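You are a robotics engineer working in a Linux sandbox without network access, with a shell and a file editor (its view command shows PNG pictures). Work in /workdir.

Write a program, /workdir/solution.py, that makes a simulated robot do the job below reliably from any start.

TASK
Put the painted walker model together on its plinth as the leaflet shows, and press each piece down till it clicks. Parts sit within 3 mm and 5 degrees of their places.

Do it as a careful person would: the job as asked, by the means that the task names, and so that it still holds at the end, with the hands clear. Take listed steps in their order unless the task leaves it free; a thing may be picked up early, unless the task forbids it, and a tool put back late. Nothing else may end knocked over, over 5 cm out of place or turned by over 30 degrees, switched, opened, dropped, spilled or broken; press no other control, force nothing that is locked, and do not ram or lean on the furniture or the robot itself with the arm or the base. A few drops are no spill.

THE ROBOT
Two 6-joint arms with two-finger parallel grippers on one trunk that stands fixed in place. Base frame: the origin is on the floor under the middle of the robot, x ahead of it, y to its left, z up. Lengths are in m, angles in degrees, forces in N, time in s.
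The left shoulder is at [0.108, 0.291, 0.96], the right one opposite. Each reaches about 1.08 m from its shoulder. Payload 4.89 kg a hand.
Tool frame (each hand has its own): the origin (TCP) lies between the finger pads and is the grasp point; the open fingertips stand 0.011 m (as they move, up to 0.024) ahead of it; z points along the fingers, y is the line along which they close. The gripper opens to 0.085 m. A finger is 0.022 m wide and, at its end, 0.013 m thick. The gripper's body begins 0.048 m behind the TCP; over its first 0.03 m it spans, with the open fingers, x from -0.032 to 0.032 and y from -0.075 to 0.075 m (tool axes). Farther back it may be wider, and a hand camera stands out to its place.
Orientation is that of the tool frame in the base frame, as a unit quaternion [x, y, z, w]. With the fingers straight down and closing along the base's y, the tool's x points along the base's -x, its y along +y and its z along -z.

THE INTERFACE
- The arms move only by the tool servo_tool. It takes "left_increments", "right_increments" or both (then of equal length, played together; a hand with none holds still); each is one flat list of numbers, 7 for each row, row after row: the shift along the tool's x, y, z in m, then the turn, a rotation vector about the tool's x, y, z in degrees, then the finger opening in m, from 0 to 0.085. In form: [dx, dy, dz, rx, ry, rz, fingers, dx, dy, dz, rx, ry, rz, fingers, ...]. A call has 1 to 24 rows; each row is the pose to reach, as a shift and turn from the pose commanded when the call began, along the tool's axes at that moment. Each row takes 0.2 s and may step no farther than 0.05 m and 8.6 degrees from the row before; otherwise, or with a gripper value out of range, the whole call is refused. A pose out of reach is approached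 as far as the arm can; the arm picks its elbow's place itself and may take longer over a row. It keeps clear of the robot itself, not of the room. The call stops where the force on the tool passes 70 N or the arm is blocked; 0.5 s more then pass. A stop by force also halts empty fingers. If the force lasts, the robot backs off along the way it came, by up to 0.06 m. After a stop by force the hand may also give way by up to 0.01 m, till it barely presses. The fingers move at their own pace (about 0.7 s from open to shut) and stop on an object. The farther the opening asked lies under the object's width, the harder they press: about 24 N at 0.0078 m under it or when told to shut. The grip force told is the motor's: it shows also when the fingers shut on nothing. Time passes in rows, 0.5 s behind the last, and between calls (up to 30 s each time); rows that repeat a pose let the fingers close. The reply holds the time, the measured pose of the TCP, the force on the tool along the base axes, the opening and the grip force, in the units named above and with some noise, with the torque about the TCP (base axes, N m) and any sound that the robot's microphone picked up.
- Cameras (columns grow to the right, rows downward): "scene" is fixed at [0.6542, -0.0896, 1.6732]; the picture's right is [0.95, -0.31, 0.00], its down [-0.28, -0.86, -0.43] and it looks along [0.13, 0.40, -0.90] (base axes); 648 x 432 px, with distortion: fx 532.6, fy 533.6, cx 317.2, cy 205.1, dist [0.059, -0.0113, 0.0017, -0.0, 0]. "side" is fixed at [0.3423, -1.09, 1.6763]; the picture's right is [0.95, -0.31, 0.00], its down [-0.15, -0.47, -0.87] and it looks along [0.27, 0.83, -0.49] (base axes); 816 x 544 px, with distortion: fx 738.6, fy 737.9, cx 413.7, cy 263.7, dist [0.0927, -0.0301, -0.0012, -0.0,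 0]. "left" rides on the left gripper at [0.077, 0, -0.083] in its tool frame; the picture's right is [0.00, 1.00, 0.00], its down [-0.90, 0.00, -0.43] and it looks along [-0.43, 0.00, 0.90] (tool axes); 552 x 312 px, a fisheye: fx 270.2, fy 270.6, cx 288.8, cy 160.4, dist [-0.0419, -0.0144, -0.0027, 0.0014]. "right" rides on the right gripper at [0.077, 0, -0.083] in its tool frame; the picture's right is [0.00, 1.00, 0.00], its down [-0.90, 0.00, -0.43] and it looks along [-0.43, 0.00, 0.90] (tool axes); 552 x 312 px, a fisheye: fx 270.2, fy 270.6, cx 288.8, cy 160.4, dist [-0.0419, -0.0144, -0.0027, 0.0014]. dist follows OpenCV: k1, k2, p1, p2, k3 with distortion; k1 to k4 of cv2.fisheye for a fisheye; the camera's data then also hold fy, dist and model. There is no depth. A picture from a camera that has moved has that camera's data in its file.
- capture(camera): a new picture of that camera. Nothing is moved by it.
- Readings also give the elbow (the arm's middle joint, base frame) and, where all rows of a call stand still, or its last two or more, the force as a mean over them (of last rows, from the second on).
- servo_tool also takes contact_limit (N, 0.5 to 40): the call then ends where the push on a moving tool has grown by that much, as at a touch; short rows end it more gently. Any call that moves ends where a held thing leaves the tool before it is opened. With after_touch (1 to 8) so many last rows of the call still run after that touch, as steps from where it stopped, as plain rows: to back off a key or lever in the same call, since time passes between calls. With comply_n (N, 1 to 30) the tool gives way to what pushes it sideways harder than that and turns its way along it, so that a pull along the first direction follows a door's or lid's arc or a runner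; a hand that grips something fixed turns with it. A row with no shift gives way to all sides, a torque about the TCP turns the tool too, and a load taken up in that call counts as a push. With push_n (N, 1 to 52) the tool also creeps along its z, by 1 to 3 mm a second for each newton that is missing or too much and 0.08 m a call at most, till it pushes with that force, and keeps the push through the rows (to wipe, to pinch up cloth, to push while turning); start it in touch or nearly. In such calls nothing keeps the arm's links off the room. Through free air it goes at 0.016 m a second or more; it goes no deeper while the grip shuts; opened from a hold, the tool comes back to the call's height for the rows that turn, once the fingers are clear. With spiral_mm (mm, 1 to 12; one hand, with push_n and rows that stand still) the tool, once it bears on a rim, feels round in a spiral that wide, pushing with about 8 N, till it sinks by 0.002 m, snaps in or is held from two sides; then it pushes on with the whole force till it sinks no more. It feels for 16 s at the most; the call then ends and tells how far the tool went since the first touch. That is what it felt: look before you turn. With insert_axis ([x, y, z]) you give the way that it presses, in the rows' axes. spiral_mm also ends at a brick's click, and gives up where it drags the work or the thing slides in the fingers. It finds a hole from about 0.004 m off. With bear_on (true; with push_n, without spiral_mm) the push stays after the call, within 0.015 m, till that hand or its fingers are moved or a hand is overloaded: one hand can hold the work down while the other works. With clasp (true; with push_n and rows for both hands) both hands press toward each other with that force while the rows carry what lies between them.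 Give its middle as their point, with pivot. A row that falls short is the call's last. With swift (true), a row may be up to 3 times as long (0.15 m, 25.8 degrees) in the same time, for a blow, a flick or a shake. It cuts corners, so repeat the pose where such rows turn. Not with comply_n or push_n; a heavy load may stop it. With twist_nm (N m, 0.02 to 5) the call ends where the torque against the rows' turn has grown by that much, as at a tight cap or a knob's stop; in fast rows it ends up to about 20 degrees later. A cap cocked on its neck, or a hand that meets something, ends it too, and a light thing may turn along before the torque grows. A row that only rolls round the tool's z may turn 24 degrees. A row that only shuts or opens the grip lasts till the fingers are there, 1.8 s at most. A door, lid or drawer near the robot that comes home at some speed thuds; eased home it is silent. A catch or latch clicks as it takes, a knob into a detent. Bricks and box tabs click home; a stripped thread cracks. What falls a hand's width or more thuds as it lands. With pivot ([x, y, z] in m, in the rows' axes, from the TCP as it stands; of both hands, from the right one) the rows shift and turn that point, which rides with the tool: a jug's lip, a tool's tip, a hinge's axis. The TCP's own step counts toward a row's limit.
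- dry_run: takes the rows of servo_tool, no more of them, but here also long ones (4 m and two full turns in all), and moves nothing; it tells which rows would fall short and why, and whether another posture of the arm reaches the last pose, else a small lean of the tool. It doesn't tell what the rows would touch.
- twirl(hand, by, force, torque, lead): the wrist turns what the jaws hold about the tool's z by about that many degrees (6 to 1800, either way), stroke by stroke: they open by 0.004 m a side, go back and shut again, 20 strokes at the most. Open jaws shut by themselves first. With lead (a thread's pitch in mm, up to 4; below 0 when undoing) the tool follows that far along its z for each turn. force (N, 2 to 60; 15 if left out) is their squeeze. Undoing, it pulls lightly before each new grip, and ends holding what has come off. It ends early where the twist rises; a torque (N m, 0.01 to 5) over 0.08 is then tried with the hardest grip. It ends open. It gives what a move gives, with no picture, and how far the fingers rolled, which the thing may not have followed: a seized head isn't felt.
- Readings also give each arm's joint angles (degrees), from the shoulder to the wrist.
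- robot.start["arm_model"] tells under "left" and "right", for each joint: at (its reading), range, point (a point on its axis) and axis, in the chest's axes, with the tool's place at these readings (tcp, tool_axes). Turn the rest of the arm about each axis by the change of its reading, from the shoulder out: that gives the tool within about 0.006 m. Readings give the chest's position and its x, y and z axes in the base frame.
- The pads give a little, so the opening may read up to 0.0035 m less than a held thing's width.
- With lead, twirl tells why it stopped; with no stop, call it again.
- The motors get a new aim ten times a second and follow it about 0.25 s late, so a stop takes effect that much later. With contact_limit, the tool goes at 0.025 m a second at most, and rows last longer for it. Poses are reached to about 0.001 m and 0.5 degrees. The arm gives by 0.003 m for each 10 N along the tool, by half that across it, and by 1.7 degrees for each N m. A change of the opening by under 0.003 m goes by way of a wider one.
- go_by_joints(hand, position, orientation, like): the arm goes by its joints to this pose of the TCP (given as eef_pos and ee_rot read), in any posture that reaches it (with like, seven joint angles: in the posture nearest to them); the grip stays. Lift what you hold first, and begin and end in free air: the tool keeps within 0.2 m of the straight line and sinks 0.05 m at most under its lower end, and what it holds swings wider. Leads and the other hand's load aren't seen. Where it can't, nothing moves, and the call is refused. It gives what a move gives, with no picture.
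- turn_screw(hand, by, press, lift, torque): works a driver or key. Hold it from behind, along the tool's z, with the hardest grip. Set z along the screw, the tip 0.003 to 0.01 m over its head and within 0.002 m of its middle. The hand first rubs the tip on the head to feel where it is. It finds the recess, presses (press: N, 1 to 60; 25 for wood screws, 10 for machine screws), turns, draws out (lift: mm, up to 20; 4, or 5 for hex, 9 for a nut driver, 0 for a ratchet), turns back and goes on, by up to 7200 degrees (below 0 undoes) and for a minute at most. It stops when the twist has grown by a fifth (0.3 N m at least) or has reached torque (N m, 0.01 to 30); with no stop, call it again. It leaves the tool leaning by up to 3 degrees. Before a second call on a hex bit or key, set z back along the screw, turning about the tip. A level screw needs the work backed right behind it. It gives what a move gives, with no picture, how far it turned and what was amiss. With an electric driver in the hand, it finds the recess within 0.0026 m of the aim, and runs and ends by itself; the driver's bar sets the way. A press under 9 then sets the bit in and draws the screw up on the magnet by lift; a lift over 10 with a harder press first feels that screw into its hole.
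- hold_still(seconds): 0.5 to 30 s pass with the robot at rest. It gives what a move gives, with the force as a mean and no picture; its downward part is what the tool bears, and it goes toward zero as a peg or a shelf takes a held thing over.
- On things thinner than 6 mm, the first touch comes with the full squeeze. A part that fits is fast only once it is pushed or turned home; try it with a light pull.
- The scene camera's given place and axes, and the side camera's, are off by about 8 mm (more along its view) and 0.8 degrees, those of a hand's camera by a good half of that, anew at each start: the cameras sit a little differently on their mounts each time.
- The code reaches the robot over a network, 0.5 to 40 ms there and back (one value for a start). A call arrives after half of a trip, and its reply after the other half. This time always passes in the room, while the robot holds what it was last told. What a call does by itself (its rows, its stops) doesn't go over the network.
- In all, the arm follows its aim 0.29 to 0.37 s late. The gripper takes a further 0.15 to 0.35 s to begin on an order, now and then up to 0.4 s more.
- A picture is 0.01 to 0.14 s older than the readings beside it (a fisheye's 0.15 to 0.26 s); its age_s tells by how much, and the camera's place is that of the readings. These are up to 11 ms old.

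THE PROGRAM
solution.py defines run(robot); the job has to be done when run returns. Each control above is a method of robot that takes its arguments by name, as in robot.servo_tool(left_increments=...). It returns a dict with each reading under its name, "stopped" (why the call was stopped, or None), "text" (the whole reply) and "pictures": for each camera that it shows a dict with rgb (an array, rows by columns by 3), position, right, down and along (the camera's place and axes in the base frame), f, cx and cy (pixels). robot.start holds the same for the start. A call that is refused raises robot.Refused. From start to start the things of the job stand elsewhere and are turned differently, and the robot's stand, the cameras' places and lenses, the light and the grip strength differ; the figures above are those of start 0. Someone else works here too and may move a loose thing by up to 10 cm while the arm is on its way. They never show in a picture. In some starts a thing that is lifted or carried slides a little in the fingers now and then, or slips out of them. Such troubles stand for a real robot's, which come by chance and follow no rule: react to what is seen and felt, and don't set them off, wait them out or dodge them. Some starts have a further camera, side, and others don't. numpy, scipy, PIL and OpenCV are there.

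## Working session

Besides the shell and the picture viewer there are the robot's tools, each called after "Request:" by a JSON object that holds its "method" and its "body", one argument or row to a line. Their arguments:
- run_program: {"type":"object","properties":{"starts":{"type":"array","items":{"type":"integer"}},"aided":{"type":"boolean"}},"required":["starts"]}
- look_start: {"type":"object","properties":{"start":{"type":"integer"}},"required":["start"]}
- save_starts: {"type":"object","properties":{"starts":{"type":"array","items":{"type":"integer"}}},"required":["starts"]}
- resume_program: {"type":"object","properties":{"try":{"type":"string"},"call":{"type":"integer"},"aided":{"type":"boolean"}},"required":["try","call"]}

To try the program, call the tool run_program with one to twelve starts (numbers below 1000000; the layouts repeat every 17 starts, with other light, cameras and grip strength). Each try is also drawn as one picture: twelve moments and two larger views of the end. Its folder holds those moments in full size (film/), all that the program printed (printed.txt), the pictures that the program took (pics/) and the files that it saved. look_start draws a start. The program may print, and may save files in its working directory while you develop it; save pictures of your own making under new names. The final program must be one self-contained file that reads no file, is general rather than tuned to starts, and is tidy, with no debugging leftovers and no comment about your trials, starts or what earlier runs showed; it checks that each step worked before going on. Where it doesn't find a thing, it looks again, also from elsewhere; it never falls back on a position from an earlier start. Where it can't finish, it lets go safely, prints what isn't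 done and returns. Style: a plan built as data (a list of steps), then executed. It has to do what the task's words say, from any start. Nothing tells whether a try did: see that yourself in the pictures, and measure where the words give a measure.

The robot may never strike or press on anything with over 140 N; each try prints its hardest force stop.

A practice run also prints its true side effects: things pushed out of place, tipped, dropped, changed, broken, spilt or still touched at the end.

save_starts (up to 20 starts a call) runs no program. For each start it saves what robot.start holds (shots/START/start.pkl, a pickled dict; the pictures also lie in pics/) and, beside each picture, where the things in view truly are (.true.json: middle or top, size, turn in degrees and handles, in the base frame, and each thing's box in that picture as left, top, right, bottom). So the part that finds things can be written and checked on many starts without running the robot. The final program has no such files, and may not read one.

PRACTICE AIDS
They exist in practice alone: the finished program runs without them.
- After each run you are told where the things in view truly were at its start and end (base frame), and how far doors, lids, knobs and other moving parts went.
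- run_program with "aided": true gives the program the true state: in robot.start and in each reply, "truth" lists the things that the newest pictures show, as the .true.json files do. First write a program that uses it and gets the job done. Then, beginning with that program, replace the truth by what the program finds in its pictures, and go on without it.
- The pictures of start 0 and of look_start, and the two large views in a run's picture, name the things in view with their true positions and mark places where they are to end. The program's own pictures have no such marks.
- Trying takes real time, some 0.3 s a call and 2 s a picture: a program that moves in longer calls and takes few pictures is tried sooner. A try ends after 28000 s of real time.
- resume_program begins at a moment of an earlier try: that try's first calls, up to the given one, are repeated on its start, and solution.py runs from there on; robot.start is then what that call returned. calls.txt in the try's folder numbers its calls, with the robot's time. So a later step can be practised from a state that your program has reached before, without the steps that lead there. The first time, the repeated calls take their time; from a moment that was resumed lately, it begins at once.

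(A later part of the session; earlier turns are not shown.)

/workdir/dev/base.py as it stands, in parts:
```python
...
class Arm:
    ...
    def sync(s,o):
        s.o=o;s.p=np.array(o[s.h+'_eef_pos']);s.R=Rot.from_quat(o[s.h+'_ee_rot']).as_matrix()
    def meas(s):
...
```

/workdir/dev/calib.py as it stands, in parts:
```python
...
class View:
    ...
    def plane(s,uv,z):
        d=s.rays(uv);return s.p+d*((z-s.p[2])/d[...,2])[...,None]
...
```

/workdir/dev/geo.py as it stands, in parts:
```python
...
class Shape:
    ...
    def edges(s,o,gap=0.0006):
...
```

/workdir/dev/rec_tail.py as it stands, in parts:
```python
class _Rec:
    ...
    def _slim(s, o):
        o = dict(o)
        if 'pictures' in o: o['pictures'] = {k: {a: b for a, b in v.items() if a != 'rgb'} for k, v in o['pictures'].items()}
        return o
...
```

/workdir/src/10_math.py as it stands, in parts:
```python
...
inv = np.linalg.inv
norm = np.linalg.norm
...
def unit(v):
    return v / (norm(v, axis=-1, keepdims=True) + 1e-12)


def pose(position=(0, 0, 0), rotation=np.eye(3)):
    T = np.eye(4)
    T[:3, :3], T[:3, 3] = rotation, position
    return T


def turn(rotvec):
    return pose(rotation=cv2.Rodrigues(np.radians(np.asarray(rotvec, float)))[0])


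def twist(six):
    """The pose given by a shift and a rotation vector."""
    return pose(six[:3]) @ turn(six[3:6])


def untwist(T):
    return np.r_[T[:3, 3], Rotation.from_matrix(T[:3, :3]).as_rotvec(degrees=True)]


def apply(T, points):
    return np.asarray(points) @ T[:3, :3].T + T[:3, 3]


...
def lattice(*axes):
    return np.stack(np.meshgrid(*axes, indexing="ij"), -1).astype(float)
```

Request:
{"method": "run_program", "body": {
  "starts": [12,13,14,15,16],
  "aided": true
}}

```text
start 12: the program ran to its end; ended at 39 s after 29 calls; force stops 0; side effects: none; picture: runs/009_start12/film.png
truly, at the start (base frame, m): walker plinth middle [0.794, 0.177, 0.763], turned -88.0 degrees; red leg middle [0.884, 0.483, 0.772], turned 99.0 degrees; yellow leg middle [1.044, 0.033, 0.772], turned 31.0 degrees; hip block middle [0.808, 0.367, 0.752], turned -179.0 degrees; green torso middle [0.933, 0.179, 0.762], turned -90.0 degrees; cream cockpit middle [0.903, 0.107, 0.756], turned 13.0 degrees; black engine middle [0.762, 0.058, 0.756], turned -15.0 degrees; copper exhaust pipe middle [0.956, 0.273, 0.759], turned 58.0 degrees; copper exhaust pipe middle [0.802, 0.01, 0.759], turned 16.0 degrees; drill arm middle [1.023, 0.19, 0.769], turned -178.0 degrees; red shoulder dome middle [0.763, 0.32, 0.748], turned -75.0 degrees; claw arm middle [0.881, 0.006, 0.769], turned 27.0 degrees; yellow shoulder dome middle [0.743, -0.03, 0.748], turned 55.0 degrees; white signal pod middle [0.984, -0.011, 0.751], turned -15.0 degrees; radar dish middle [0.913, 0.346, 0.75], turned -143.0 degrees; red thumb nut middle [0.472, 0.675, 0.824], turned 0.0 degrees
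truly, at the end (base frame, m): walker plinth middle [0.794, 0.177, 0.763], turned -88.0 degrees; red leg middle [0.884, 0.483, 0.772], turned 99.0 degrees; yellow leg middle [1.044, 0.033, 0.772], turned 31.0 degrees; hip block middle [0.808, 0.367, 0.752], turned -179.0 degrees; green torso middle [0.933, 0.179, 0.762], turned -90.0 degrees; cream cockpit middle [0.903, 0.107, 0.756], turned 13.0 degrees; black engine middle [0.762, 0.058, 0.756], turned -15.0 degrees; copper exhaust pipe middle [0.956, 0.273, 0.759], turned 58.0 degrees; copper exhaust pipe middle [0.802, 0.01, 0.759], turned 16.0 degrees; drill arm middle [1.023, 0.19, 0.769], turned -178.0 degrees; red shoulder dome middle [0.763, 0.32, 0.748], turned -75.0 degrees; claw arm middle [0.881, 0.006, 0.769], turned 27.0 degrees; yellow shoulder dome middle [0.743, -0.03, 0.748], turned 55.0 degrees; white signal pod middle [0.984, -0.011, 0.751], turned -15.0 degrees; radar dish middle [0.913, 0.346, 0.75], turned -143.0 degrees; walker leaflet middle [1.2, 0.145, 0.873], turned -88.0 degrees

start 13: the program ran to its end; ended at 41 s after 29 calls; force stops 0; side effects: none; picture: runs/009_start13/film.png
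truly, at the start (base frame, m): walker plinth middle [0.769, -0.309, 0.763], turned -135.0 degrees; red leg middle [0.999, -0.157, 0.772], turned -131.0 degrees; yellow leg middle [0.783, -0.554, 0.772], turned 63.0 degrees; hip block middle [0.943, -0.122, 0.752], turned 62.0 degrees; green torso middle [0.904, -0.36, 0.762], turned 112.0 degrees; cream cockpit middle [1.077, -0.261, 0.756], turned 39.0 degrees; black engine middle [0.619, -0.354, 0.756], turned 37.0 degrees; copper exhaust pipe middle [0.796, -0.493, 0.759], turned -125.0 degrees; copper exhaust pipe middle [0.723, -0.536, 0.759], turned 154.0 degrees; drill arm middle [0.976, -0.273, 0.769], turned 76.0 degrees; red shoulder dome middle [0.866, -0.249, 0.748], turned 108.0 degrees; claw arm middle [0.889, -0.509, 0.769], turned 81.0 degrees; yellow shoulder dome middle [0.837, -0.428, 0.748], turned -47.0 degrees; white signal pod middle [0.669, -0.42, 0.751], turned 138.0 degrees; radar dish middle [0.848, -0.181, 0.75], turned 28.0 degrees; round battlement middle [0.557, -0.472, 0.749], turned -135.0 degrees
truly, at the end (base frame, m): walker plinth middle [0.769, -0.309, 0.763], turned -135.0 degrees; red leg middle [0.999, -0.157, 0.772], turned -131.0 degrees; yellow leg middle [0.783, -0.554, 0.772], turned 63.0 degrees; hip block middle [0.943, -0.122, 0.752], turned 62.0 degrees; green torso middle [0.904, -0.36, 0.762], turned 112.0 degrees; cream cockpit middle [1.077, -0.261, 0.756], turned 39.0 degrees; black engine middle [0.619, -0.354, 0.756], turned 37.0 degrees; copper exhaust pipe middle [0.796, -0.493, 0.759], turned -125.0 degrees; copper exhaust pipe middle [0.723, -0.536, 0.759], turned 154.0 degrees; drill arm middle [0.976, -0.273, 0.769], turned 76.0 degrees; red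 shoulder dome middle [0.866, -0.249, 0.748], turned 108.0 degrees; claw arm middle [0.889, -0.509, 0.769], turned 81.0 degrees; yellow shoulder dome middle [0.837, -0.428, 0.748], turned -47.0 degrees; white signal pod middle [0.669, -0.42, 0.751], turned 138.0 degrees; radar dish middle [0.848, -0.181, 0.75], turned 28.0 degrees; walker leaflet middle [1.074, -0.566, 0.873], turned -134.0 degrees

start 14: the program ran to its end; ended at 41 s after 29 calls; force stops 0; side effects: none; picture: runs/009_start14/film.png
truly, at the start (base frame, m): walker plinth middle [0.712, 0.225, 0.763], turned -90.0 degrees; red leg middle [0.762, 0.456, 0.772], turned -151.0 degrees; yellow leg middle [0.748, 0.102, 0.772], turned 54.0 degrees; hip block middle [0.902, 0.461, 0.752], turned 67.0 degrees; green torso middle [0.929, 0.219, 0.762], turned -58.0 degrees; cream cockpit middle [0.763, 0.337, 0.756], turned 1.0 degrees; black engine middle [0.845, 0.104, 0.756], turned 39.0 degrees; copper exhaust pipe middle [0.672, 0.051, 0.759], turned -96.0 degrees; copper exhaust pipe middle [0.848, 0.354, 0.759], turned -159.0 degrees; drill arm middle [0.817, 0.464, 0.769], turned 178.0 degrees; red shoulder dome middle [0.665, 0.536, 0.748], turned -8.0 degrees; claw arm middle [0.617, 0.094, 0.769], turned -30.0 degrees; yellow shoulder dome middle [0.924, 0.033, 0.748], turned -58.0 degrees; white signal pod middle [0.686, 0.1, 0.751], turned -147.0 degrees; radar dish middle [0.805, 0.158, 0.75], turned 12.0 degrees; portcullis middle [0.735, -0.114, 0.767], turned -90.0 degrees
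truly, at the end (base frame, m): walker plinth middle [0.712, 0.225, 0.763], turned -90.0 degrees; red leg middle [0.762, 0.456, 0.772], turned -151.0 degrees; yellow leg middle [0.748, 0.102, 0.772], turned 54.0 degrees; hip block middle [0.902, 0.461, 0.752], turned 67.0 degrees; green torso middle [0.929, 0.219, 0.762], turned -58.0 degrees; cream cockpit middle [0.763, 0.337, 0.756], turned 1.0 degrees; black engine middle [0.845, 0.104, 0.756], turned 39.0 degrees; copper exhaust pipe middle [0.672, 0.051, 0.759], turned -96.0 degrees; copper exhaust pipe middle [0.848, 0.354, 0.759], turned -159.0 degrees; drill arm middle [0.817, 0.464, 0.769], turned 178.0 degrees; red shoulder dome middle [0.665, 0.536, 0.748], turned -8.0 degrees; claw arm middle [0.617, 0.094, 0.769], turned -30.0 degrees; yellow shoulder dome middle [0.924, 0.033, 0.748], turned -58.0 degrees; white signal pod middle [0.686, 0.1, 0.751], turned -147.0 degrees; radar dish middle [0.805, 0.158, 0.75], turned 12.0 degrees; short castle wall middle [0.778, -0.038, 0.761], turned -4.0 degrees

start 15: the program ran to its end; ended at 40 s after 29 calls; force stops 0; side effects: none; picture: runs/009_start15/film.png
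truly, at the start (base frame, m): walker plinth middle [0.695, 0.226, 0.763], turned -106.0 degrees; red leg middle [0.908, 0.199, 0.772], turned -97.0 degrees; yellow leg middle [0.82, 0.301, 0.772], turned -81.0 degrees; hip block middle [0.832, 0.38, 0.752], turned -171.0 degrees; green torso middle [0.964, 0.092, 0.762], turned -87.0 degrees; cream cockpit middle [0.651, 0.543, 0.756], turned -71.0 degrees; black engine middle [0.822, 0.026, 0.756], turned 14.0 degrees; copper exhaust pipe middle [0.867, 0.106, 0.759], turned 98.0 degrees; copper exhaust pipe middle [0.835, 0.238, 0.759], turned -42.0 degrees; drill arm middle [0.643, 0.39, 0.769], turned -128.0 degrees; red shoulder dome middle [0.643, 0.466, 0.748], turned 37.0 degrees; claw arm middle [0.923, 0.369, 0.769], turned 88.0 degrees; yellow shoulder dome middle [0.927, 0.284, 0.748], turned -61.0 degrees; white signal pod middle [0.664, 0.061, 0.751], turned -30.0 degrees; radar dish middle [0.72, 0.44, 0.75], turned 46.0 degrees; round battlement middle [0.678, -0.04, 0.749], turned -90.0 degrees
truly, at the end (base frame, m): walker plinth middle [0.695, 0.226, 0.763], turned -106.0 degrees; red leg middle [0.908, 0.199, 0.772], turned -97.0 degrees; yellow leg middle [0.82, 0.301, 0.772], turned -81.0 degrees; hip block middle [0.832, 0.38, 0.752], turned -171.0 degrees; green torso middle [0.964, 0.092, 0.762], turned -87.0 degrees; cream cockpit middle [0.651, 0.543, 0.756], turned -71.0 degrees; black engine middle [0.822, 0.026, 0.756], turned 14.0 degrees; copper exhaust pipe middle [0.867, 0.106, 0.759], turned 98.0 degrees; copper exhaust pipe middle [0.835, 0.238, 0.759], turned -42.0 degrees; drill arm middle [0.643, 0.39, 0.769], turned -128.0 degrees; red shoulder dome middle [0.643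, 0.466, 0.748], turned 37.0 degrees; claw arm middle [0.923, 0.369, 0.769], turned 88.0 degrees; yellow shoulder dome middle [0.927, 0.284, 0.748], turned -61.0 degrees; white signal pod middle [0.664, 0.061, 0.751], turned -30.0 degrees; radar dish middle [0.72, 0.44, 0.75], turned 46.0 degrees; short castle wall middle [0.778, -0.038, 0.761], turned -4.0 degrees

start 16: the program ran to its end; ended at 39 s after 29 calls; force stops 0; side effects: none; picture: runs/009_start16/film.png
truly, at the start (base frame, m): walker plinth middle [0.694, 0.28, 0.763], turned -86.0 degrees; red leg middle [0.93, 0.418, 0.772], turned -70.0 degrees; yellow leg middle [0.843, 0.109, 0.772], turned -153.0 degrees; hip block middle [0.86, 0.508, 0.752], turned -103.0 degrees; green torso middle [0.832, 0.31, 0.762], turned -150.0 degrees; cream cockpit middle [0.722, 0.515, 0.756], turned 15.0 degrees; black engine middle [0.829, 0.169, 0.756], turned -134.0 degrees; copper exhaust pipe middle [0.697, 0.068, 0.759], turned 152.0 degrees; copper exhaust pipe middle [0.732, 0.161, 0.759], turned 54.0 degrees; drill arm middle [0.933, 0.338, 0.769], turned -21.0 degrees; red shoulder dome middle [0.707, 0.416, 0.748], turned 116.0 degrees; claw arm middle [0.913, 0.199, 0.769], turned 130.0 degrees; yellow shoulder dome middle [0.906, 0.068, 0.748], turned -133.0 degrees; white signal pod middle [0.667, 0.163, 0.751], turned 72.0 degrees; radar dish middle [0.792, 0.435, 0.75], turned -5.0 degrees; portcullis middle [0.735, -0.064, 0.767], turned -90.0 degrees
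truly, at the end (base frame, m): walker plinth middle [0.694, 0.28, 0.763], turned -86.0 degrees; red leg middle [0.93, 0.418, 0.772], turned -70.0 degrees; yellow leg middle [0.843, 0.109, 0.772], turned -153.0 degrees; hip block middle [0.86, 0.508, 0.752], turned -103.0 degrees; green torso middle [0.832, 0.31, 0.762], turned -150.0 degrees; cream cockpit middle [0.722, 0.515, 0.756], turned 15.0 degrees; black engine middle [0.829, 0.169, 0.756], turned -134.0 degrees; copper exhaust pipe middle [0.697, 0.068, 0.759], turned 152.0 degrees; copper exhaust pipe middle [0.732, 0.161, 0.759], turned 54.0 degrees; drill arm middle [0.933, 0.338, 0.769], turned -21.0 degrees; red shoulder dome middle [0.707, 0.416, 0.748], turned 116.0 degrees; claw arm middle [0.913, 0.199, 0.769], turned 130.0 degrees; yellow shoulder dome middle [0.906, 0.068, 0.748], turned -133.0 degrees; white signal pod middle [0.667, 0.163, 0.751], turned 72.0 degrees; radar dish middle [0.792, 0.435, 0.75], turned -5.0 degrees; walker leaflet middle [1.099, 0.28, 0.873], turned -87.0 degrees
```

```bash
cd /workdir; ls runs/008_start7/pics | tr '\n' ' '; python3 -c "
import cv2,glob,numpy as np
F=sorted(glob.glob('runs/008_start7/pics/*left.png'))[1:]
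ims=[cv2.imread(f) for f in F]
s=cv2.imread(sorted(glob.glob('runs/008_start7/pics/*scene.png'))[1]);ims.append(cv2.resize(s,(552,312)));ims.append(0*ims[0])
cv2.imwrite('v/b.png',np.vstack([np.hstack(ims[i:i+3]) for i in range(0,15,3)]))
"
```

```text
000_left.json 000_left.png 000_right.json 000_right.png 000_scene.json 000_scene.png 000_side.json 000_side.png 002_scene.json 002_scene.png 004_left.json 004_left.png 007_left.json 007_left.png 009_left.json 009_left.png 012_left.json 012_left.png 016_left.json 016_left.png 018_left.json 018_left.png 021_left.json 021_left.png 023_left.json 023_left.png 026_left.json 026_left.png 028_left.json 028_left.png 030_left.json 030_left.png 033_left.json 033_left.png 035_left.json 035_left.png 
```

View /workdir/v/b.png

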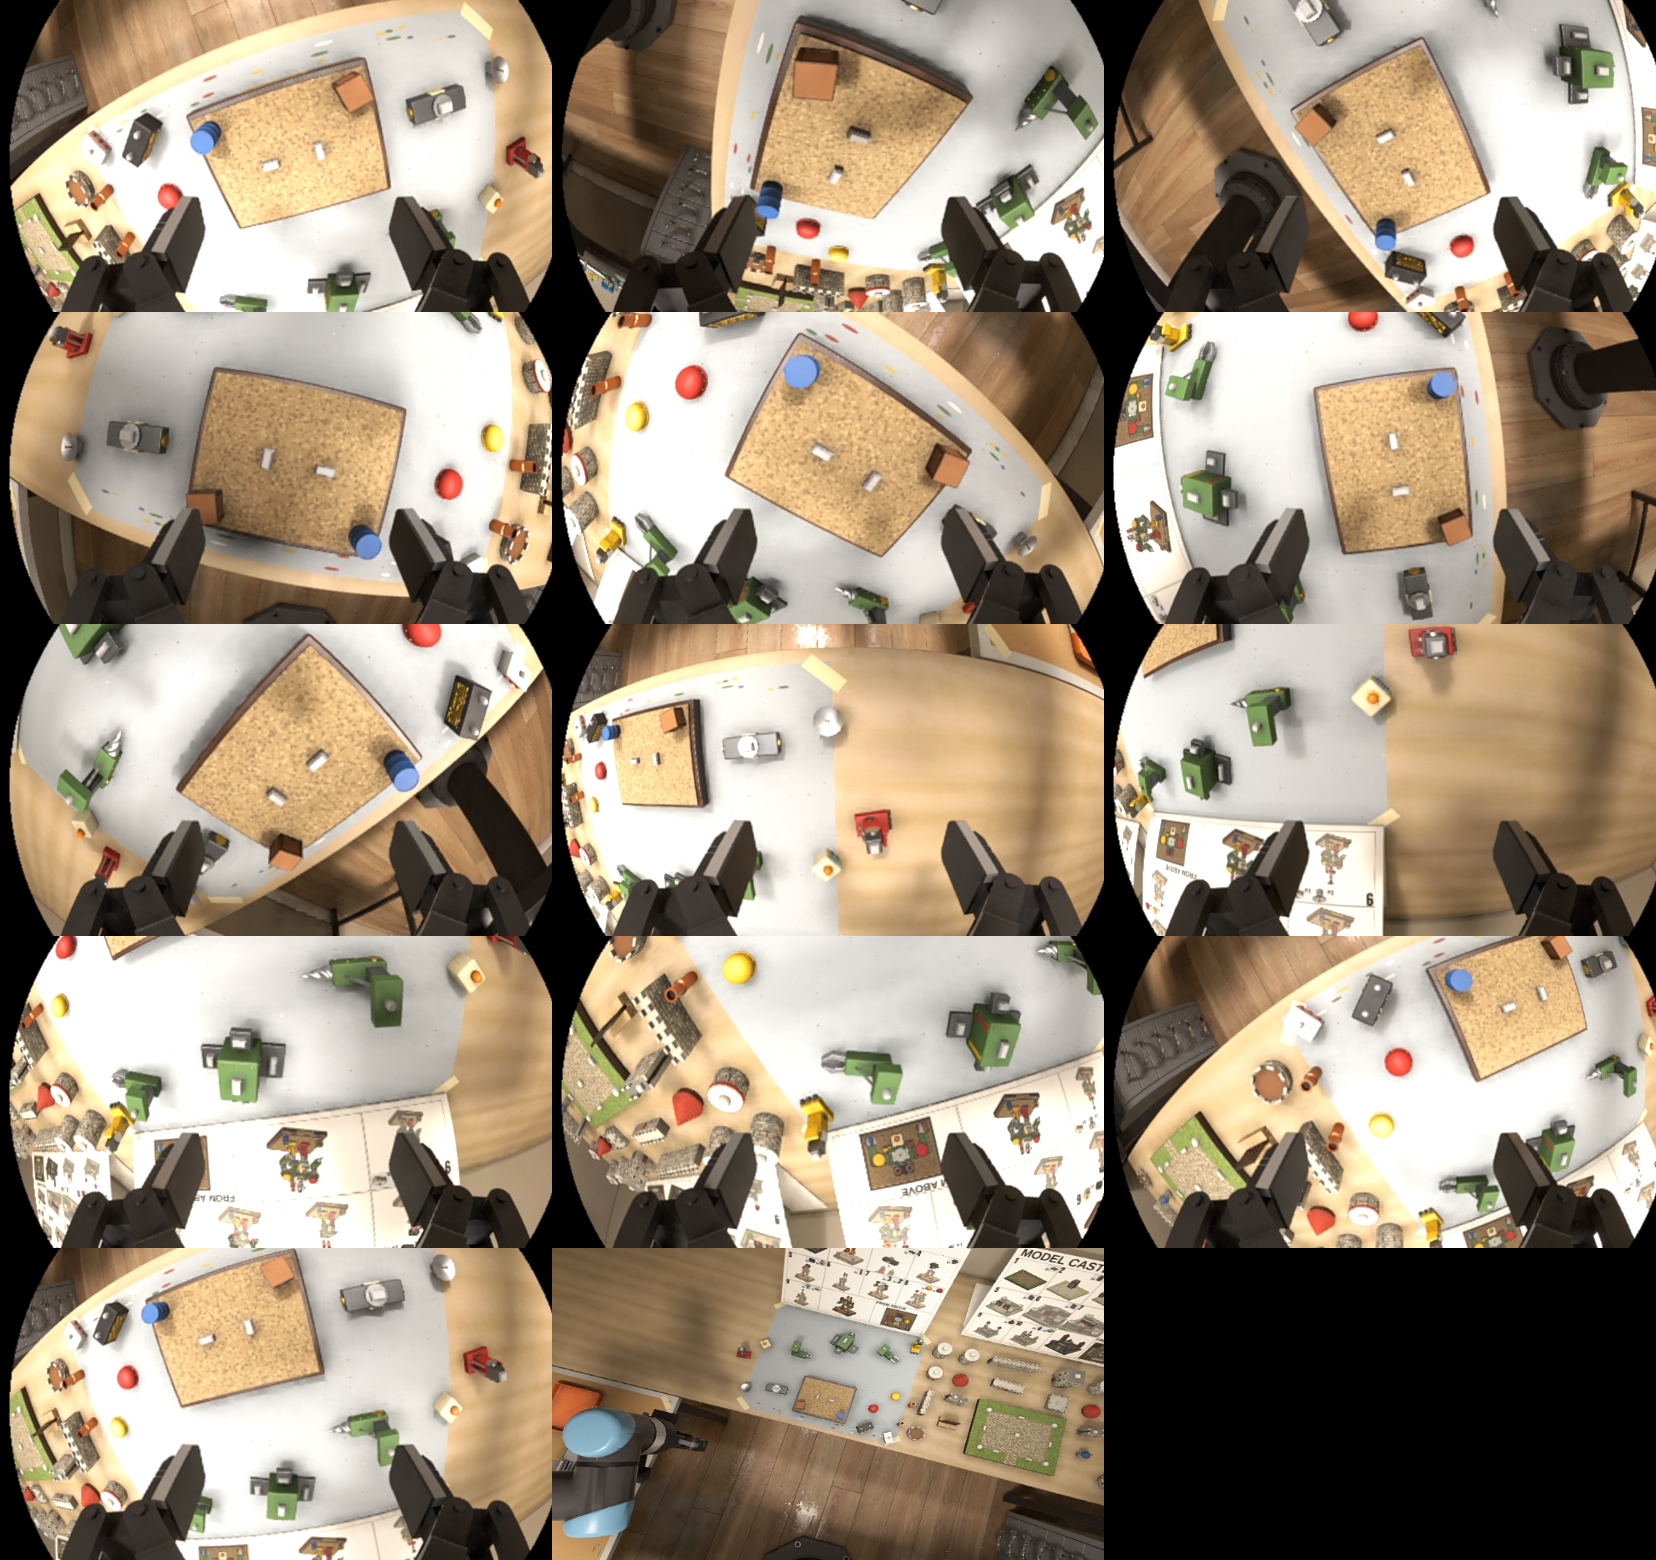

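```bash
cd /workdir/src && cat > 20_shape.py <<'E'

# --------------------------------------------------------------------------------------
# Solids: a paint and a stack of rings of corners, convex as a whole
# --------------------------------------------------------------------------------------

def prism(paint, z0, z1, *corners):
    return paint, np.array([[(x, y, z) for x, y in corners] for z in (z0, z1)], float)


def box(paint, x0, x1, y0, y1, z0, z1):
    return prism(paint, z0, z1, (x0, y0), (x1, y0), (x1, y1), (x0, y1))


def block(paint, x, y, half_x, half_y, z0, z1):
    return box(paint, x - half_x, x + half_x, y - half_y, y + half_y, z0, z1)


def lathe(paint, x, y, *profile, sides=16):
    """A round solid about an upright axis; the profile lists (height, radius)."""
    a = np.arange(sides) * 2 * np.pi / sides
    ring = np.c_[np.cos(a), np.sin(a), 0 * a] * 2 / (1 + np.cos(np.pi / sides))
    return paint, np.array([ring * r + (x, y, z) for z, r in profile])


def rod(paint, start, end, radius, end_radius=None, sides=12):
    way = np.subtract(end, start)
    w = unit(way)
    u = unit(np.cross(w, Z if abs(w[2]) < 0.9 else X))
    rings = lathe(paint, 0, 0, (0, radius), (norm(way), end_radius or radius), sides=sides)[1]
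    return paint, rings @ [u, np.cross(w, u), w] + start


def tab(x, y, z, half_x, half_y):
    """A square stud with a chamfered top."""
    foot = block("stud", x, y, half_x, half_y, z, z + STUD - 2.5)[1]
    top = block("stud", x, y, half_x - 1.2, half_y - 1.2, z, z + STUD)[1][1:]
    return "stud", np.concatenate([foot, top])


def pin(x, y, z, radius):
    """A round stud with a chamfered top."""
    return lathe("stud", x, y, (z, radius), (z + STUD - 2.5, radius), (z + STUD, radius - 1), sides=10)


def moved(T, solid):
    return solid[0], apply(T, solid[1])


class Shape:
    """A rigid body made of convex solids, with its faces and points along its edges."""

    def __init__(self, solids):
        self.solids = solids
        normals, offsets, owners, edges, self.first_face = [], [], [], [], []
        for index, (_, rings) in enumerate(solids):
            levels, sides, _ = rings.shape
            ahead = np.roll(rings, -1, 1)
            walls = np.cross(ahead[1:] - rings[:-1], rings[1:] - ahead[:-1]).reshape(-1, 3)
            caps = np.cross(rings[[0, -1]], ahead[[0, -1]]).sum(1)
            on_face = np.r_[rings[[0, -1], 0], rings[:-1].reshape(-1, 3)]
            n = unit(np.r_[caps, walls])
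            n *= np.sign(((on_face - rings.mean((0, 1))) * n).sum(1))[:, None]
            first = len(normals)
            face = first + np.r_[np.zeros(sides), 2 + np.arange(len(walls)), np.ones(sides)]
            face = face.astype(int).reshape(levels + 1, sides)
            for level, i in itertools.product(range(levels), range(sides)):
                edges.append((rings[level, i], ahead[level, i], face[level, i], face[level + 1, i]))
                if level < levels - 1:
                    edges.append((rings[level, i], rings[level + 1, i], face[level + 1, i - 1], face[level + 1, i]))
            self.first_face.append(first)
            normals += list(n)
            offsets += list((n * on_face).sum(1))
            owners += [index] * len(n)
        self.normals, self.offsets, self.owners = np.array(normals), np.array(offsets), np.array(owners)
        self.paints = np.array([solids[i][0] for i in owners] + [""])
        self.corners = np.concatenate([rings.reshape(-1, 3) for _, rings in solids])
        self.middle = (self.corners.min(0) + self.corners.max(0)) / 2
        self.radius = norm(self.corners - self.middle, axis=1).max()

        start, end, left, right = map(np.array, zip(*edges))
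        length = norm(end - start, axis=1)
        count = np.maximum(1, np.round(length / 2)).astype(int)
        edge = np.repeat(np.arange(len(count)), count)
        share = np.concatenate([(np.arange(c) + 0.5) / c for c in count])
        self.edge_points = start[edge] + (end - start)[edge] * share[:, None]
        self.edge_ways = unit(end - start)[edge]
        self.edge_lengths = (length / count)[edge]
        self.edge_normals = self.normals[left[edge]], self.normals[right[edge]]

    def cast(self, origin, ways):
        """Distance to, and number of, the first face that each ray meets (inf and -1 for none)."""
        slope = (ways @ self.normals.T).astype(np.float32)
        slope[slope == 0] = 1e-9
        far = (self.offsets - self.normals @ origin).astype(np.float32) / slope
        entry = np.where(slope < 0, far, -np.inf)
        enter = np.maximum.reduceat(entry, self.first_face, 1)
        leave = np.minimum.reduceat(np.where(slope > 0, far, np.inf), self.first_face, 1)
        enter = np.where((enter < leave) & (enter > 0), enter, np.inf)
        solid, distance = enter.argmin(1), enter.min(1)
        face = np.where(self.owners == solid[:, None], entry, -np.inf).argmax(1)
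        return distance, np.where(np.isfinite(distance), face, -1)

    def clearance(self, points):
        """How far each point lies outside the shape (at the least); below 0 inside it."""
        return np.maximum.reduceat(points @ self.normals.T - self.offsets, self.first_face, 1).min(1)

    def outline(self, eye):
        """The edges that show from a place: points, their directions, and weights."""
        rays = self.edge_points - eye
        left, right = self.edge_normals
        front_left, front_right = (left * rays).sum(1) < 0, (right * rays).sum(1) < 0
        i = np.flatnonzero((front_left != front_right) | (front_left & ((left * right).sum(1) < 0.6)))
        i = i[self.cast(eye, unit(rays[i]))[0] > norm(rays[i], axis=1) - 0.4]
        across = np.cross(unit(rays[i]), self.edge_ways[i])
        a, b = (self.cast(eye, unit(rays[i] + gap * unit(across)))[1] for gap in (0.6, -0.6))
        one_paint = self.paints[a] == self.paints[b]
        shows = ~one_paint | ((a >= 0) & ((self.normals[a] * self.normals[b]).sum(1) < 0.6))
        weights = norm(across, axis=1) * self.edge_lengths[i] * np.where(one_paint, 0.2, 0.5)
        return self.edge_points[i][shows], self.edge_ways[i][shows], weights[shows]

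    def skin(self, eye, pitch):
        """Points spread over what shows from a place, with their face numbers."""
        w = unit(self.middle - eye)
        u = unit(np.cross(w, X if abs(w[0]) < 0.7 else Y))
        span = np.arange(-self.radius, self.radius, pitch)
        ways = unit(self.middle - eye + lattice(span, span).reshape(-1, 2) @ [u, np.cross(w, u)])
        distance, face = self.cast(eye, ways)
        return eye + ways[face >= 0] * distance[face >= 0, None], face[face >= 0]

    @cached_property
    def cloud(self):
        """Points about 3 mm apart all over the surface."""
        eyes = self.middle + 2000 * unit(lattice(*[(-1, 1)] * 3).reshape(-1, 3))
        points = np.concatenate([self.edge_points] + [self.skin(eye, 3)[0] for eye in eyes])
        points = points[self.clearance(points) > -0.5]
        return points[np.unique(np.round(points / 3), axis=0, return_index=True)[1]]

E
cat > 30_parts.py <<'E'

# --------------------------------------------------------------------------------------
# The kit. Each part stands on z = 0 and faces -y.
# --------------------------------------------------------------------------------------

STUD = 7.5
SAND = 21.2


def plinth():
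    return [block("brown", 0, 0, 74.4, 59.4, 0, 16.7), block("sand", 0, 0, 69.3, 54.4, 16.7, SAND),
            tab(-20, 0, SAND, 3.5, 7), tab(20, 0, SAND, 7, 3.5),
            lathe("blue", 58.9, -42.6, (SAND, 9.9), (45, 9.9)),
            moved(pose((-54.8, -40, 0)) @ turn(13.4 * Z), block("clay", 0, 0, 10.2, 10.2, SAND, 40.2))]


def leg(paint):
    return [box(paint, -11.6, 11.6, -20.5, 13.8, 0, 10), block(paint, 0, 0, 8.1, 8.8, 10, 38.2),
            box(paint, -7.2, 7.2, -12.4, -9.3, 33, 47.7), block("iron", 0, 0, 6.7, 6.7, 38.2, 57.1),
            rod("steel", (-9.3, 0, 40.4), (9.3, 0, 40.4), 6.7), rod("iron", (-9, 0, 13.2), (9, 0, 13.2), 5.5),
            tab(0, 0, 57.1, 3.9, 3.9),
            *[box("iron", x - 2.5, x + 2.5, -24.6, -20.5, 0.4, 5) for x in (-8, 0, 8)],
            *[rod("steel", (x, 10, 10), (x, 8.2, 33), 1.3, sides=6) for x in (-4.5, 4.5)]]


def hip():
    return [block("iron", 0, 0, 29.5, 10.7, 0, 13), lathe("steel", 0, 0, (13, 10.5), (17.5, 10.5)),
            block("cream", 0, 0, 7.7, 12.4, 0.5, 12), rod("brass", (-31.2, 0, 6.5), (31.2, 0, 6.5), 5.3),
            tab(0, 0, 17.3, 6.9, 4.4)]


def torso():
    return [block("green", 0, 0, 22.3, 16.5, 0, 37), tab(0, 0, 37.2, 7.9, 3.9),
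            box("iron", -12.9, 12.9, -39.8, -16.5, 0.5, 5), tab(0, -29.7, 5.2, 5.9, 3.4),
            box("iron", -19.2, 19.2, 16.5, 39, 0.5, 5), tab(0, 29, 5.2, 9.8, 2.8),
            box("iron", -40.5, -22.3, -8.6, 8.6, 14, 21.5), tab(-32.8, 0, 21.3, 3, 5.4),
            box("iron", 22.3, 40.5, -8.6, 8.6, 14, 21.5), tab(32.8, 0, 21.3, 4.4, 3.4),
            box("red", -16.9, -13, -16.9, -16.5, 3.8, 35.7), box("yellow", 13, 16.9, -16.9, -16.5, 3.8, 35.7)]


def arm(side):
    x = 8.4 * side
    solids = [block("green", -1.05 * side, 0, 17.2, 9.7, 40.1, 50.9), pin(0.45 * side, 0, 50.9, 3.3),
              block("iron", x, 0, 5.5, 6.5, 14.8, 40.1), box("green", x - 9, x + 9, -31.7, 10.5, 0, 14.8),
              rod("steel", (x, -24.7, 14.8), (x, -7.6, 40.1), 1.2, sides=6),
              rod("brass", (x + 9 * side, 2, 7.7), (x + 10.7 * side, 2, 7.7), 5.3)]
    if side < 0:
        return solids + [rod("steel", (x, -31.7, 7.7), (x, -55.7, 7.7), 7.2, 0.3)]
    jaw = [[(3.2, -31.7), (8.7, -31.7), (10.8, -43.6), (6.2, -43.6)],
           [(6.2, -43.6), (10.8, -43.6), (3.8, -53), (2.8, -53)]]
    return solids + [prism("steel", 3.9, 11.2, *[(x + k * a, b) for a, b in piece]) for piece in jaw for k in (-1, 1)]


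def cockpit():
    return [block("cream", 0, 0, 11.7, 11.6, 0, 22.2), box("cyan", -8.6, 8.6, -11.8, -11.6, 11.8, 18.5),
            lathe("orange", 0, -2.7, (22.2, 4.9), (28.2, 4.7), (30.9, 3), (32.2, 1), sides=12)]


def engine():
    return [block("black", 0, 0, 20.5, 10, 0, 25), block("grille", 0, 0, 15.9, 10.4, 3, 20.4),
            pin(-12, 0, 25, 2.8), pin(12, 0, 25, 2.8)]


def pipe():
    return [lathe("copper", 0, 0, (0, 6.4), (22, 6.4)), lathe("copper", 0, 0, (22, 7.3), (23.5, 5.4)),
            lathe("copper", 0, 0, (23.5, 5.4), (35, 5.4)), lathe("copper", 0, 0, (35, 5.4), (37.4, 6.6)),
            lathe("black", 0, 0, (37.4, 4.4), (37.5, 4.4))]


def dome(paint):
    return [lathe(paint, 0, 0, (0, 13.8), (2, 13.8), (8, 12.9), (12, 10.9), (14.7, 6.5), (16, 3), sides=20)]


def pod():
    return [block("white", 0, 0, 16.5, 10.5, 0, 14.9), pin(0, 0, 15.1, 2.8),
            *[rod("red", (x, -12.7, 7.9), (x, 12.7, 7.9), 2.7, sides=8) for x in (-9.9, 0, 9.9)]]


def dish():
    return [lathe("iron", 0, 0, (0, 6.4), (11.1, 6.4)), lathe("steel", 0, 0, (11.1, 4), (19.4, 14), sides=20),
            lathe("brass", 0, 0, (19.4, 0.7), (24.6, 1.5), sides=6)]

E
cat > 40_hand.py <<'E'

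# --------------------------------------------------------------------------------------
# The gripper, in its tool frame
# --------------------------------------------------------------------------------------

def fingertip(opening):
    """How far the fingertips stand ahead of the TCP; they swing forward as they close."""
    return np.sqrt(57.15 ** 2 - (opening / 2 - 5.5) ** 2) - 32.9


@cache
def gripper(opening):
    inner, tip = opening / 2, fingertip(opening)
    link = prism("", -19.5, 19.5, (-88, 6), (-88, 19), (tip - 41, inner + 14), (tip - 41, inner - 1))
    finger = [box("", -11, 11, inner, inner + 7.5, tip - 37.5, tip),
              box("", -11, 11, inner + 7.5, inner + 13.5, tip - 40, tip - 6),
              box("", -14, 14, inner + 5, inner + 31, tip - 58, tip - 41),
              box("", -14, 14, 54, 78, -98, -36),
              ("", link[1][..., ::-1])]
    return Shape(finger + [moved(turn(180 * Z), solid) for solid in finger] + [block("", 0, 0, 20, 42, -100, -49)])

E
cat > 50_view.py <<'E'

# --------------------------------------------------------------------------------------
# Pictures
# --------------------------------------------------------------------------------------

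class View:
    """A picture and its camera. `hand` is the (shape, pose) of the fingers that show in it."""

    def __init__(self, picture, mount=np.zeros(6), hand=None):
        self.rgb, self.hand = picture["rgb"], hand
        self.focal = np.array([picture["f"], picture["fy"]])
        self.centre = np.array([picture["cx"], picture["cy"]])
        self.dist = np.asarray(picture["dist"], float)
        self.fisheye = picture["model"] == "fisheye"
        axes = Rotation.from_matrix(np.column_stack([picture[k] for k in ("right", "down", "along")]))
        self.told = pose(1000 * np.asarray(picture["position"]), axes.as_matrix())
        self.remount(mount)

    def remount(self, mount):
        """Correct the camera's told place by a shift and turn in its own axes."""
        self.pose = self.told @ twist(mount)
        self.eye = self.pose[:3, 3]

    def bend(self, t):
        k, t2 = self.dist, t * t
        return 1 + t2 * (k[0] + t2 * (k[1] + t2 * (k[2] + t2 * k[3])))

    def project(self, points):
        q = (points - self.eye) @ self.pose[:3, :3]
        if self.fisheye:
            r = np.hypot(q[..., 0], q[..., 1]) + 1e-9
            t = np.minimum(np.arctan2(r, q[..., 2]), 1.5)
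            xy = q[..., :2] * (t * self.bend(t) / r)[..., None]
        else:
            k = self.dist
            a, b = np.moveaxis(np.clip(q[..., :2] / np.maximum(q[..., 2:], 1e-6), -1, 1), -1, 0)
            r2 = a * a + b * b
            g = 1 + r2 * (k[0] + r2 * (k[1] + r2 * k[4])) + 2 * (k[2] * b + k[3] * a)
            xy = np.stack([a * g + k[3] * r2, b * g + k[2] * r2], -1)
        return xy * self.focal + self.centre

    def on_level(self, pixels, z):
        """Where the rays through these pixels of a fisheye meet a level plane."""
        xy = (pixels - self.centre) / self.focal
        t = r = norm(xy, axis=-1, keepdims=True) + 1e-9
        for _ in range(8):
            t = r / self.bend(t)
        rays = np.concatenate([xy * np.sin(t) / r, np.cos(t)], -1) @ self.pose[:3, :3].T
        return self.eye + rays * (z - self.eye[2]) / rays[..., 2:]

    @cached_property
    def smooth(self):
        return cv2.GaussianBlur(self.rgb.astype(np.float32), (0, 0), 0.6)

    @cached_property
    def frame(self):
        """1 where the lens gives a picture."""
        mask = np.zeros(self.rgb.shape[:2], np.uint8)
        mask[3:-3, 3:-3] = 1
        if self.fisheye:
            rows, columns = np.indices(mask.shape)
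            mask[np.hypot(columns - mask.shape[1] / 2, rows - mask.shape[0] / 2) > 0.47 * mask.shape[1]] = 0
        return mask

    @cached_property
    def free(self):
        """1 where the picture shows the room, and not the camera's own hand."""
        mask = self.frame.copy()
        if self.hand:
            shape, T = self.hand
            for _, rings in shape.solids:
                corners = apply(T, rings.reshape(-1, 3))
                pixels = self.project((corners[:, None] + corners).reshape(-1, 3) / 2)
                cv2.fillConvexPoly(mask, cv2.convexHull(np.round(pixels).astype(np.int32)), 0)
        return cv2.erode(mask, np.ones((9, 9), np.uint8))

    def shows(self, points, others=()):
        """Which points lie in the picture, hidden neither by the hand nor by other (shape, pose)."""
        shown = read(self.frame, self.project(points)[None], cv2.INTER_NEAREST)[0] > 0
        rays = points - self.eye
        depth, ways = norm(rays, axis=1), unit(rays)
        for shape, T in [*others, *filter(None, [self.hand])]:
            near = shown & (norm(np.cross(ways, apply(T, shape.middle) - self.eye), axis=1) < shape.radius)
            if near.any():
                shown[near] = shape.cast(apply(inv(T), self.eye), ways[near] @ T[:3, :3])[0] > depth[near] - 1
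        return shown


def read(image, pixels, interpolation=cv2.INTER_LINEAR):
    return cv2.remap(image, pixels.astype(np.float32), None, interpolation)


def calibrate(views, site, trusted=()):
    """Find how a hand's camera really sits on its mount: so that all its pictures, and the
    trusted ones of another camera, show the grains of the plinth's sand in the same places."""
    pitch, half = 0.5, 14
    grid = lattice(np.arange(-95, 95, pitch), np.arange(-85, 85, pitch), [SAND])[:, :, 0]
    spots = [(round((x + 95) / pitch), round((y + 85) / pitch))
             for x in range(-54, 55, 12) for y in range(-42, 43, 12)
             if not (abs(x) > 40 and y < -20) and not (abs(x) < 36 and abs(y) < 14)]
    ground = apply(site, grid)
    everyone = [*trusted, *views]
    guess = np.zeros(7)
    for reach in (30, 6, 2):
        grains = []
        for view in views:
            view.remount(guess)
        for view in everyone:
            grey = read(view.smooth, view.project(ground + guess[6] * Z), cv2.INTER_CUBIC).mean(2)
            grains.append(cv2.GaussianBlur(grey, (0, 0), 1) - cv2.GaussianBlur(grey, (0, 0), 4))
        matches = []
        for (i, first), (j, second) in itertools.combinations(enumerate(everyone), 2):
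            pairs = []
            for a, b in spots if second in views else ():
                wide = half + reach
                fit = cv2.matchTemplate(grains[j][a - wide:a + wide + 1, b - wide:b + wide + 1],
                                        grains[i][a - half:a + half + 1, b - half:b + half + 1], cv2.TM_CCOEFF_NORMED)
                _, best, _, (c, r) = cv2.minMaxLoc(fit)
                if best > 0.6 and 0 < min(c, r) and max(c, r) < 2 * reach:
                    shift = r + summit(*fit[r - 1:r + 2, c]) - reach, c + summit(*fit[r, c - 1:c + 2]) - reach, 0
                    pairs.append(apply(site, grid[a, b] + pitch * np.array([(0, 0, 0), shift])) + guess[6] * Z)
            if pairs:
                here, there = np.array(pairs).transpose(1, 0, 2)
                matches.append((first, first.project(here), second, second.project(there)))
        if sum(len(match[1]) for match in matches) < 40:
            return None

        def misfit(six_and_level):
            for view in views:
                view.remount(six_and_level)
            z = ground[0, 0, 2] + six_and_level[6]
            gaps = [(one.on_level(p, z) - other.on_level(q, z))[:, :2].ravel() for one, p, other, q in matches]
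            return np.r_[np.concatenate(gaps), six_and_level * (0.05, 0.05, 0.05, 0.4, 0.4, 0.4, 0.05)]

        guess = least_squares(misfit, guess, loss="cauchy", f_scale=1 if reach > 6 else 0.25).x
    for view in views:
        view.remount(guess)
    return guess[:6]


def summit(before, peak, after):
    """Where a parabola through three samples peaks, counted from the middle one."""
    return 0.5 * (before - after) / np.minimum(before - 2 * peak + after, -1e-9)


def trace(view, points, ways, reach):
    """Look for an edge within `reach` pixels across each model edge. Gives the change of the
    pixel distance per mm that the point moves, that distance, and the edge's contrast."""
    pixels = view.project(points)
    per_mm = np.stack([view.project(points + 0.01 * axis) - pixels for axis in (X, Y, Z)], 1) / 0.01
    along = unit(np.einsum("ij,ijk->ik", ways, per_mm))
    across = along[:, ::-1] * (-1, 1)
    steps = np.arange(-reach - 1, reach + 1.01, 0.5)
    line = pixels[:, None] + steps[:, None] * across[:, None]
    profile = sum(read(view.smooth, line + k * along[:, None], cv2.INTER_CUBIC) for k in (-1, 0, 1)) / 3
    slope = norm(profile[:, 2:] - profile[:, :-2], axis=2)
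    inner, steps = slope[:, 1:-1], steps[2:-2]
    peaks = (inner >= slope[:, 2:]) & (inner > slope[:, :-2])
    appeal = peaks * np.sqrt(inner) * np.exp(-0.5 * (steps / (0.6 * reach)) ** 2)
    best, each = appeal.argmax(1), np.arange(len(points))
    found = peaks[each, best]
    offset = steps[best] + 0.5 * summit(*(slope[each, best + k] for k in range(3)))
    return np.einsum("ijk,ik->ij", per_mm, across), np.where(found, offset, 0), found * inner[each, best]


def edges_in(view, shape, T, others):
    points, ways, weights = shape.outline(apply(inv(T), view.eye))
    points = apply(T, points)
    shown = view.shows(points, others) if len(points) else []
    return points[shown], ways[shown] @ T[:3, :3].T, weights[shown]


def align(shape, T, views, others, doubt, pivot=None, reaches=(4, 3, 2.5, 2, 2)):
    """Move a shape from the pose T till its edges lie on those in the pictures. `doubt` tells
    how far it may be off in each shift and turn, in the axes of `pivot` (level, if not given)."""
    pivot = pose(apply(T, shape.middle)) if pivot is None else pivot
    stiffness, change = 1 / np.square(doubt), np.zeros(6)
    for reach in reaches:
        rows, offsets, weights = [np.zeros((0, 6))], [[]], [[]]
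        for view in views:
            points, ways, weight = edges_in(view, shape, T, others)
            if len(points):
                gain, offset, contrast = trace(view, points, ways, reach)
                gain = gain @ pivot[:3, :3]
                rows.append(np.c_[gain, np.radians(np.cross(apply(inv(pivot), points), gain))])
                offsets.append(offset)
                weights.append(weight * np.minimum(contrast / 20, 1))
        rows, offsets, weights = map(np.concatenate, (rows, offsets, weights))
        step = np.zeros(6)
        for slack in (0.5, 0.35, 0.25, 0.25):
            trust = weights / (1 + ((offsets - rows @ step) / (slack * reach)) ** 2)
            step = np.linalg.solve(rows.T @ (rows * trust[:, None]) + np.diag(stiffness),
                                   rows.T @ (trust * offsets) - stiffness * change)
        change += step
        T = pivot @ twist(step) @ inv(pivot) @ T
    return T

E
cat > ../dev/lib.py <<'E'
import glob, pickle, os, sys, time, json
_src = ''.join(open(f).read() for f in sorted(glob.glob('/workdir/src/[0-9]*.py')))
open('/tmp/built.py', 'w').write(_src)
sys.path.insert(0, '/tmp')
from built import *
np.set_printoptions(precision=2, suppress=True, linewidth=200)
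def load(folder):
    log = pickle.load(open(folder + '/log.pkl', 'rb'))
    files = sorted(glob.glob(folder + '/pics/*.png'), key=lambda f: int(os.path.basename(f).split('_')[0]))
    rest = [f for f in files if not os.path.basename(f).startswith('000_')]
    for name, kw, o in log:
        for cam, p in o.get('pictures', {}).items():
            f = f'{folder}/pics/000_{cam}.png' if name == 'start' else rest.pop(0)
            assert cam in f, (cam, f)
            p['file'] = f
    return log
def pic(p):
    if 'rgb' not in p: p['rgb'] = np.ascontiguousarray(cv2.imread(p['file'])[..., ::-1])
    return p
def tool_of(o, side): return pose(1000 * np.array(o[side + '_eef_pos']), Rotation.from_quat(o[side + '_ee_rot']).as_matrix())
def survey(st):
    log = load(f'/workdir/runs/{"008" if st < 12 else "009"}_start{st}')
    V = []; last = None
    for name, kw, o in log:
        if name == 'capture':
            cam = kw['camera']; p = pic(o['pictures'][cam])
            V.append(View(p, hand=None if cam == 'scene' else (gripper(85), tool_of(last, cam))))
        else: last = o
    return log[0][2], V[0], V[1:]
NAMES = {'walker plinth': (plinth(), 0), 'red leg': (leg('red'), 3), 'yellow leg': (leg('yellow'), 3), 'hip block': (hip(), 0), 'green torso': (torso(), .3),
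  'cream cockpit': (cockpit(), -.6), 'black engine': (engine(), 0), 'copper exhaust pipe': (pipe(), 0), 'drill arm': (arm(-1), 21.6), 'claw arm': (arm(1), 21.3),
  'red shoulder dome': (dome('red'), 0), 'yellow shoulder dome': (dome('yellow'), 0), 'white signal pod': (pod(), 0), 'radar dish': (dish(), 0)}
SH = {k: Shape(v[0]) for k, v in NAMES.items()}
def true_things(truth):
    return [(t['name'], pose(1000 * np.array(t['centre']) * [1, 1, 0] + 740 * Z) @ turn(t['yaw'] * Z) @ pose(NAMES[t['name']][1] * Y)) for t in truth if t['name'] in NAMES]
def draw(v, things, k=2, mask=False, col=(255, 0, 255)):
    im = cv2.resize(v.rgb[..., ::-1], None, fx=k, fy=k, interpolation=cv2.INTER_CUBIC)
    if mask:
        m = cv2.resize(v.free, None, fx=k, fy=k, interpolation=cv2.INTER_NEAREST) == 0
        im[m] = im[m] * 0.7 + (60, 30, 0)
    for s, T in things:
        P = edges_in(v, s, T, [t for t in things if t[1] is not T])[0]
        for u in (v.project(P) + .5) * k - .5 if len(P) else []: cv2.circle(im, tuple((u * 8).round().astype(int)), 6, col, -1, cv2.LINE_AA, 3)
    return im
def sheet(ims, w, f='/workdir/v/a.png'):
    ims = list(ims)
    while len(ims) % w: ims.append(np.zeros_like(ims[0]))
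    cv2.imwrite(f, np.vstack([np.hstack(ims[i:i + w]) for i in range(0, len(ims), w)]))
E
cat > ../dev/t_fit.py <<'E'
from lib import *
out = {}
for st in range(17):
    s0, sc, V = survey(st); TT = true_things(s0['truth']); t = time.time()
    m = calibrate(V[:7], TT[0][1]); t1 = time.time() - t
    for v in V: v.remount(m)
    F = []
    for n, T in TT:
        oth = [(SH[a], b) for a, b in TT if b is not T]
        vs = sorted([v for v in V if v.shows(apply(T, [SH[n].middle]))[0]], key=lambda v: norm(v.eye - T[:3, 3]))[:5]
        F.append((n, align(SH[n], T, vs, oth, (5, 5, .01, .01, .01, .01 if n.split()[-1] in ('pipe', 'dome', 'dish') else 5))))
    E = np.array([untwist(inv(pose(a[1][:3, 3])) @ b[1] @ inv(a[1]) @ pose(a[1][:3, 3])) for a, b in zip(TT, F)])
    print(st, m, '%.1f %.1f' % (t1, time.time() - t), 'mean', E.mean(0)[[0, 1, 5]], 'max', abs(E).max(0)[[0, 1, 5]])
    out[st] = m, F
    if st == 7: sheet([draw(v, [(SH[a], b) for a, b in F], mask=True, k=1.5) for v in (V[3], V[9], V[10], V[11])], 2)
pickle.dump(out, open('survey_fit.pkl', 'wb'))
E
cd ../dev; OMP_NUM_THREADS=1 python3 t_fit.py
```

```text
0 [ 3.21 -0.33  7.86 -0.52 -0.14  0.12] 5.1 9.1 mean [-0.6  -0.23  0.06] max [2.42 1.22 1.22]
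1 [ 1.01  2.6   3.92 -0.18  0.13  0.02] 4.0 7.9 mean [-0.2   0.29 -0.05] max [1.07 1.58 0.65]
2 [-0.77  3.97 12.05 -0.43 -0.04 -0.31] 4.2 7.7 mean [-0.04  0.6   0.09] max [1.2  1.69 0.73]
3 [-0.68  3.12  5.05 -0.14 -0.32 -0.09] 2.8 5.5 mean [ 0.06  0.45 -0.16] max [1.12 1.41 0.84]
4 [-0.55 -2.59  5.43  0.16 -0.61  0.82] 3.7 7.7 mean [-0.65 -0.51 -0.88] max [2.72 2.59 6.19]
5 [ 0.59 -1.93  9.03  0.08  0.35 -0.06] 4.2 8.0 mean [-0.09 -0.76 -0.12] max [1.25 1.64 0.86]
6 [ 0.39  2.83 -0.91 -0.7   0.37 -0.41] 3.7 7.5 mean [ 0.51  0.33 -0.05] max [1.3  1.5  0.77]
7 [-3.99  4.78  4.51 -0.3  -0.   -0.21] 3.9 6.8 mean [ 0.48 -0.65 -0.08] max [1.76 1.74 1.19]
8 [ 1.94  1.45  1.69 -0.25 -0.2  -0.11] 3.2 7.0 mean [ 0.43 -0.79 -0.08] max [2.25 2.81 0.81]
9 [ 1.07 -0.69 -5.51 -0.25  0.05  0.35] 4.7 9.1 mean [-0.23 -0.62 -0.24] max [1.4  1.69 1.36]
10 [ 2.89  4.39  5.54 -0.65 -0.19  0.36] 4.5 8.4 mean [-0.81 -1.39 -0.53] max [3.91 3.   1.93]
11 [ 2.35 -1.1  -0.96  0.06  0.01 -0.45] 3.9 7.9 mean [-0.52  0.64  0.05] max [2.02 1.72 2.12]
12 [ 2.15  0.78  5.29  0.33 -0.19  0.14] 4.8 8.8 mean [ 0.02 -0.9  -0.34] max [2.36 3.24 1.28]
13 [  1.37   0.18 -11.49  -0.14   0.15   0.6 ] 4.2 8.1 mean [-1.46 -0.24  0.05] max [2.6  1.41 1.36]
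14 [-0.7   4.56  4.74 -0.11  0.07  0.42] 4.2 8.4 mean [ 0.4  -1.07  0.06] max [3.18 2.29 1.07]
15 [-5.45 -1.37 -9.19  0.37  0.29 -0.05] 4.8 9.0 mean [ 0.84 -0.   -0.06] max [1.79 1.06 1.57]
16 [-1.11  1.77 -6.45 -0.58 -0.32  0.17] 4.5 8.7 mean [-0.54 -0.74 -0.02] max [1.37 1.56 0.55]
```

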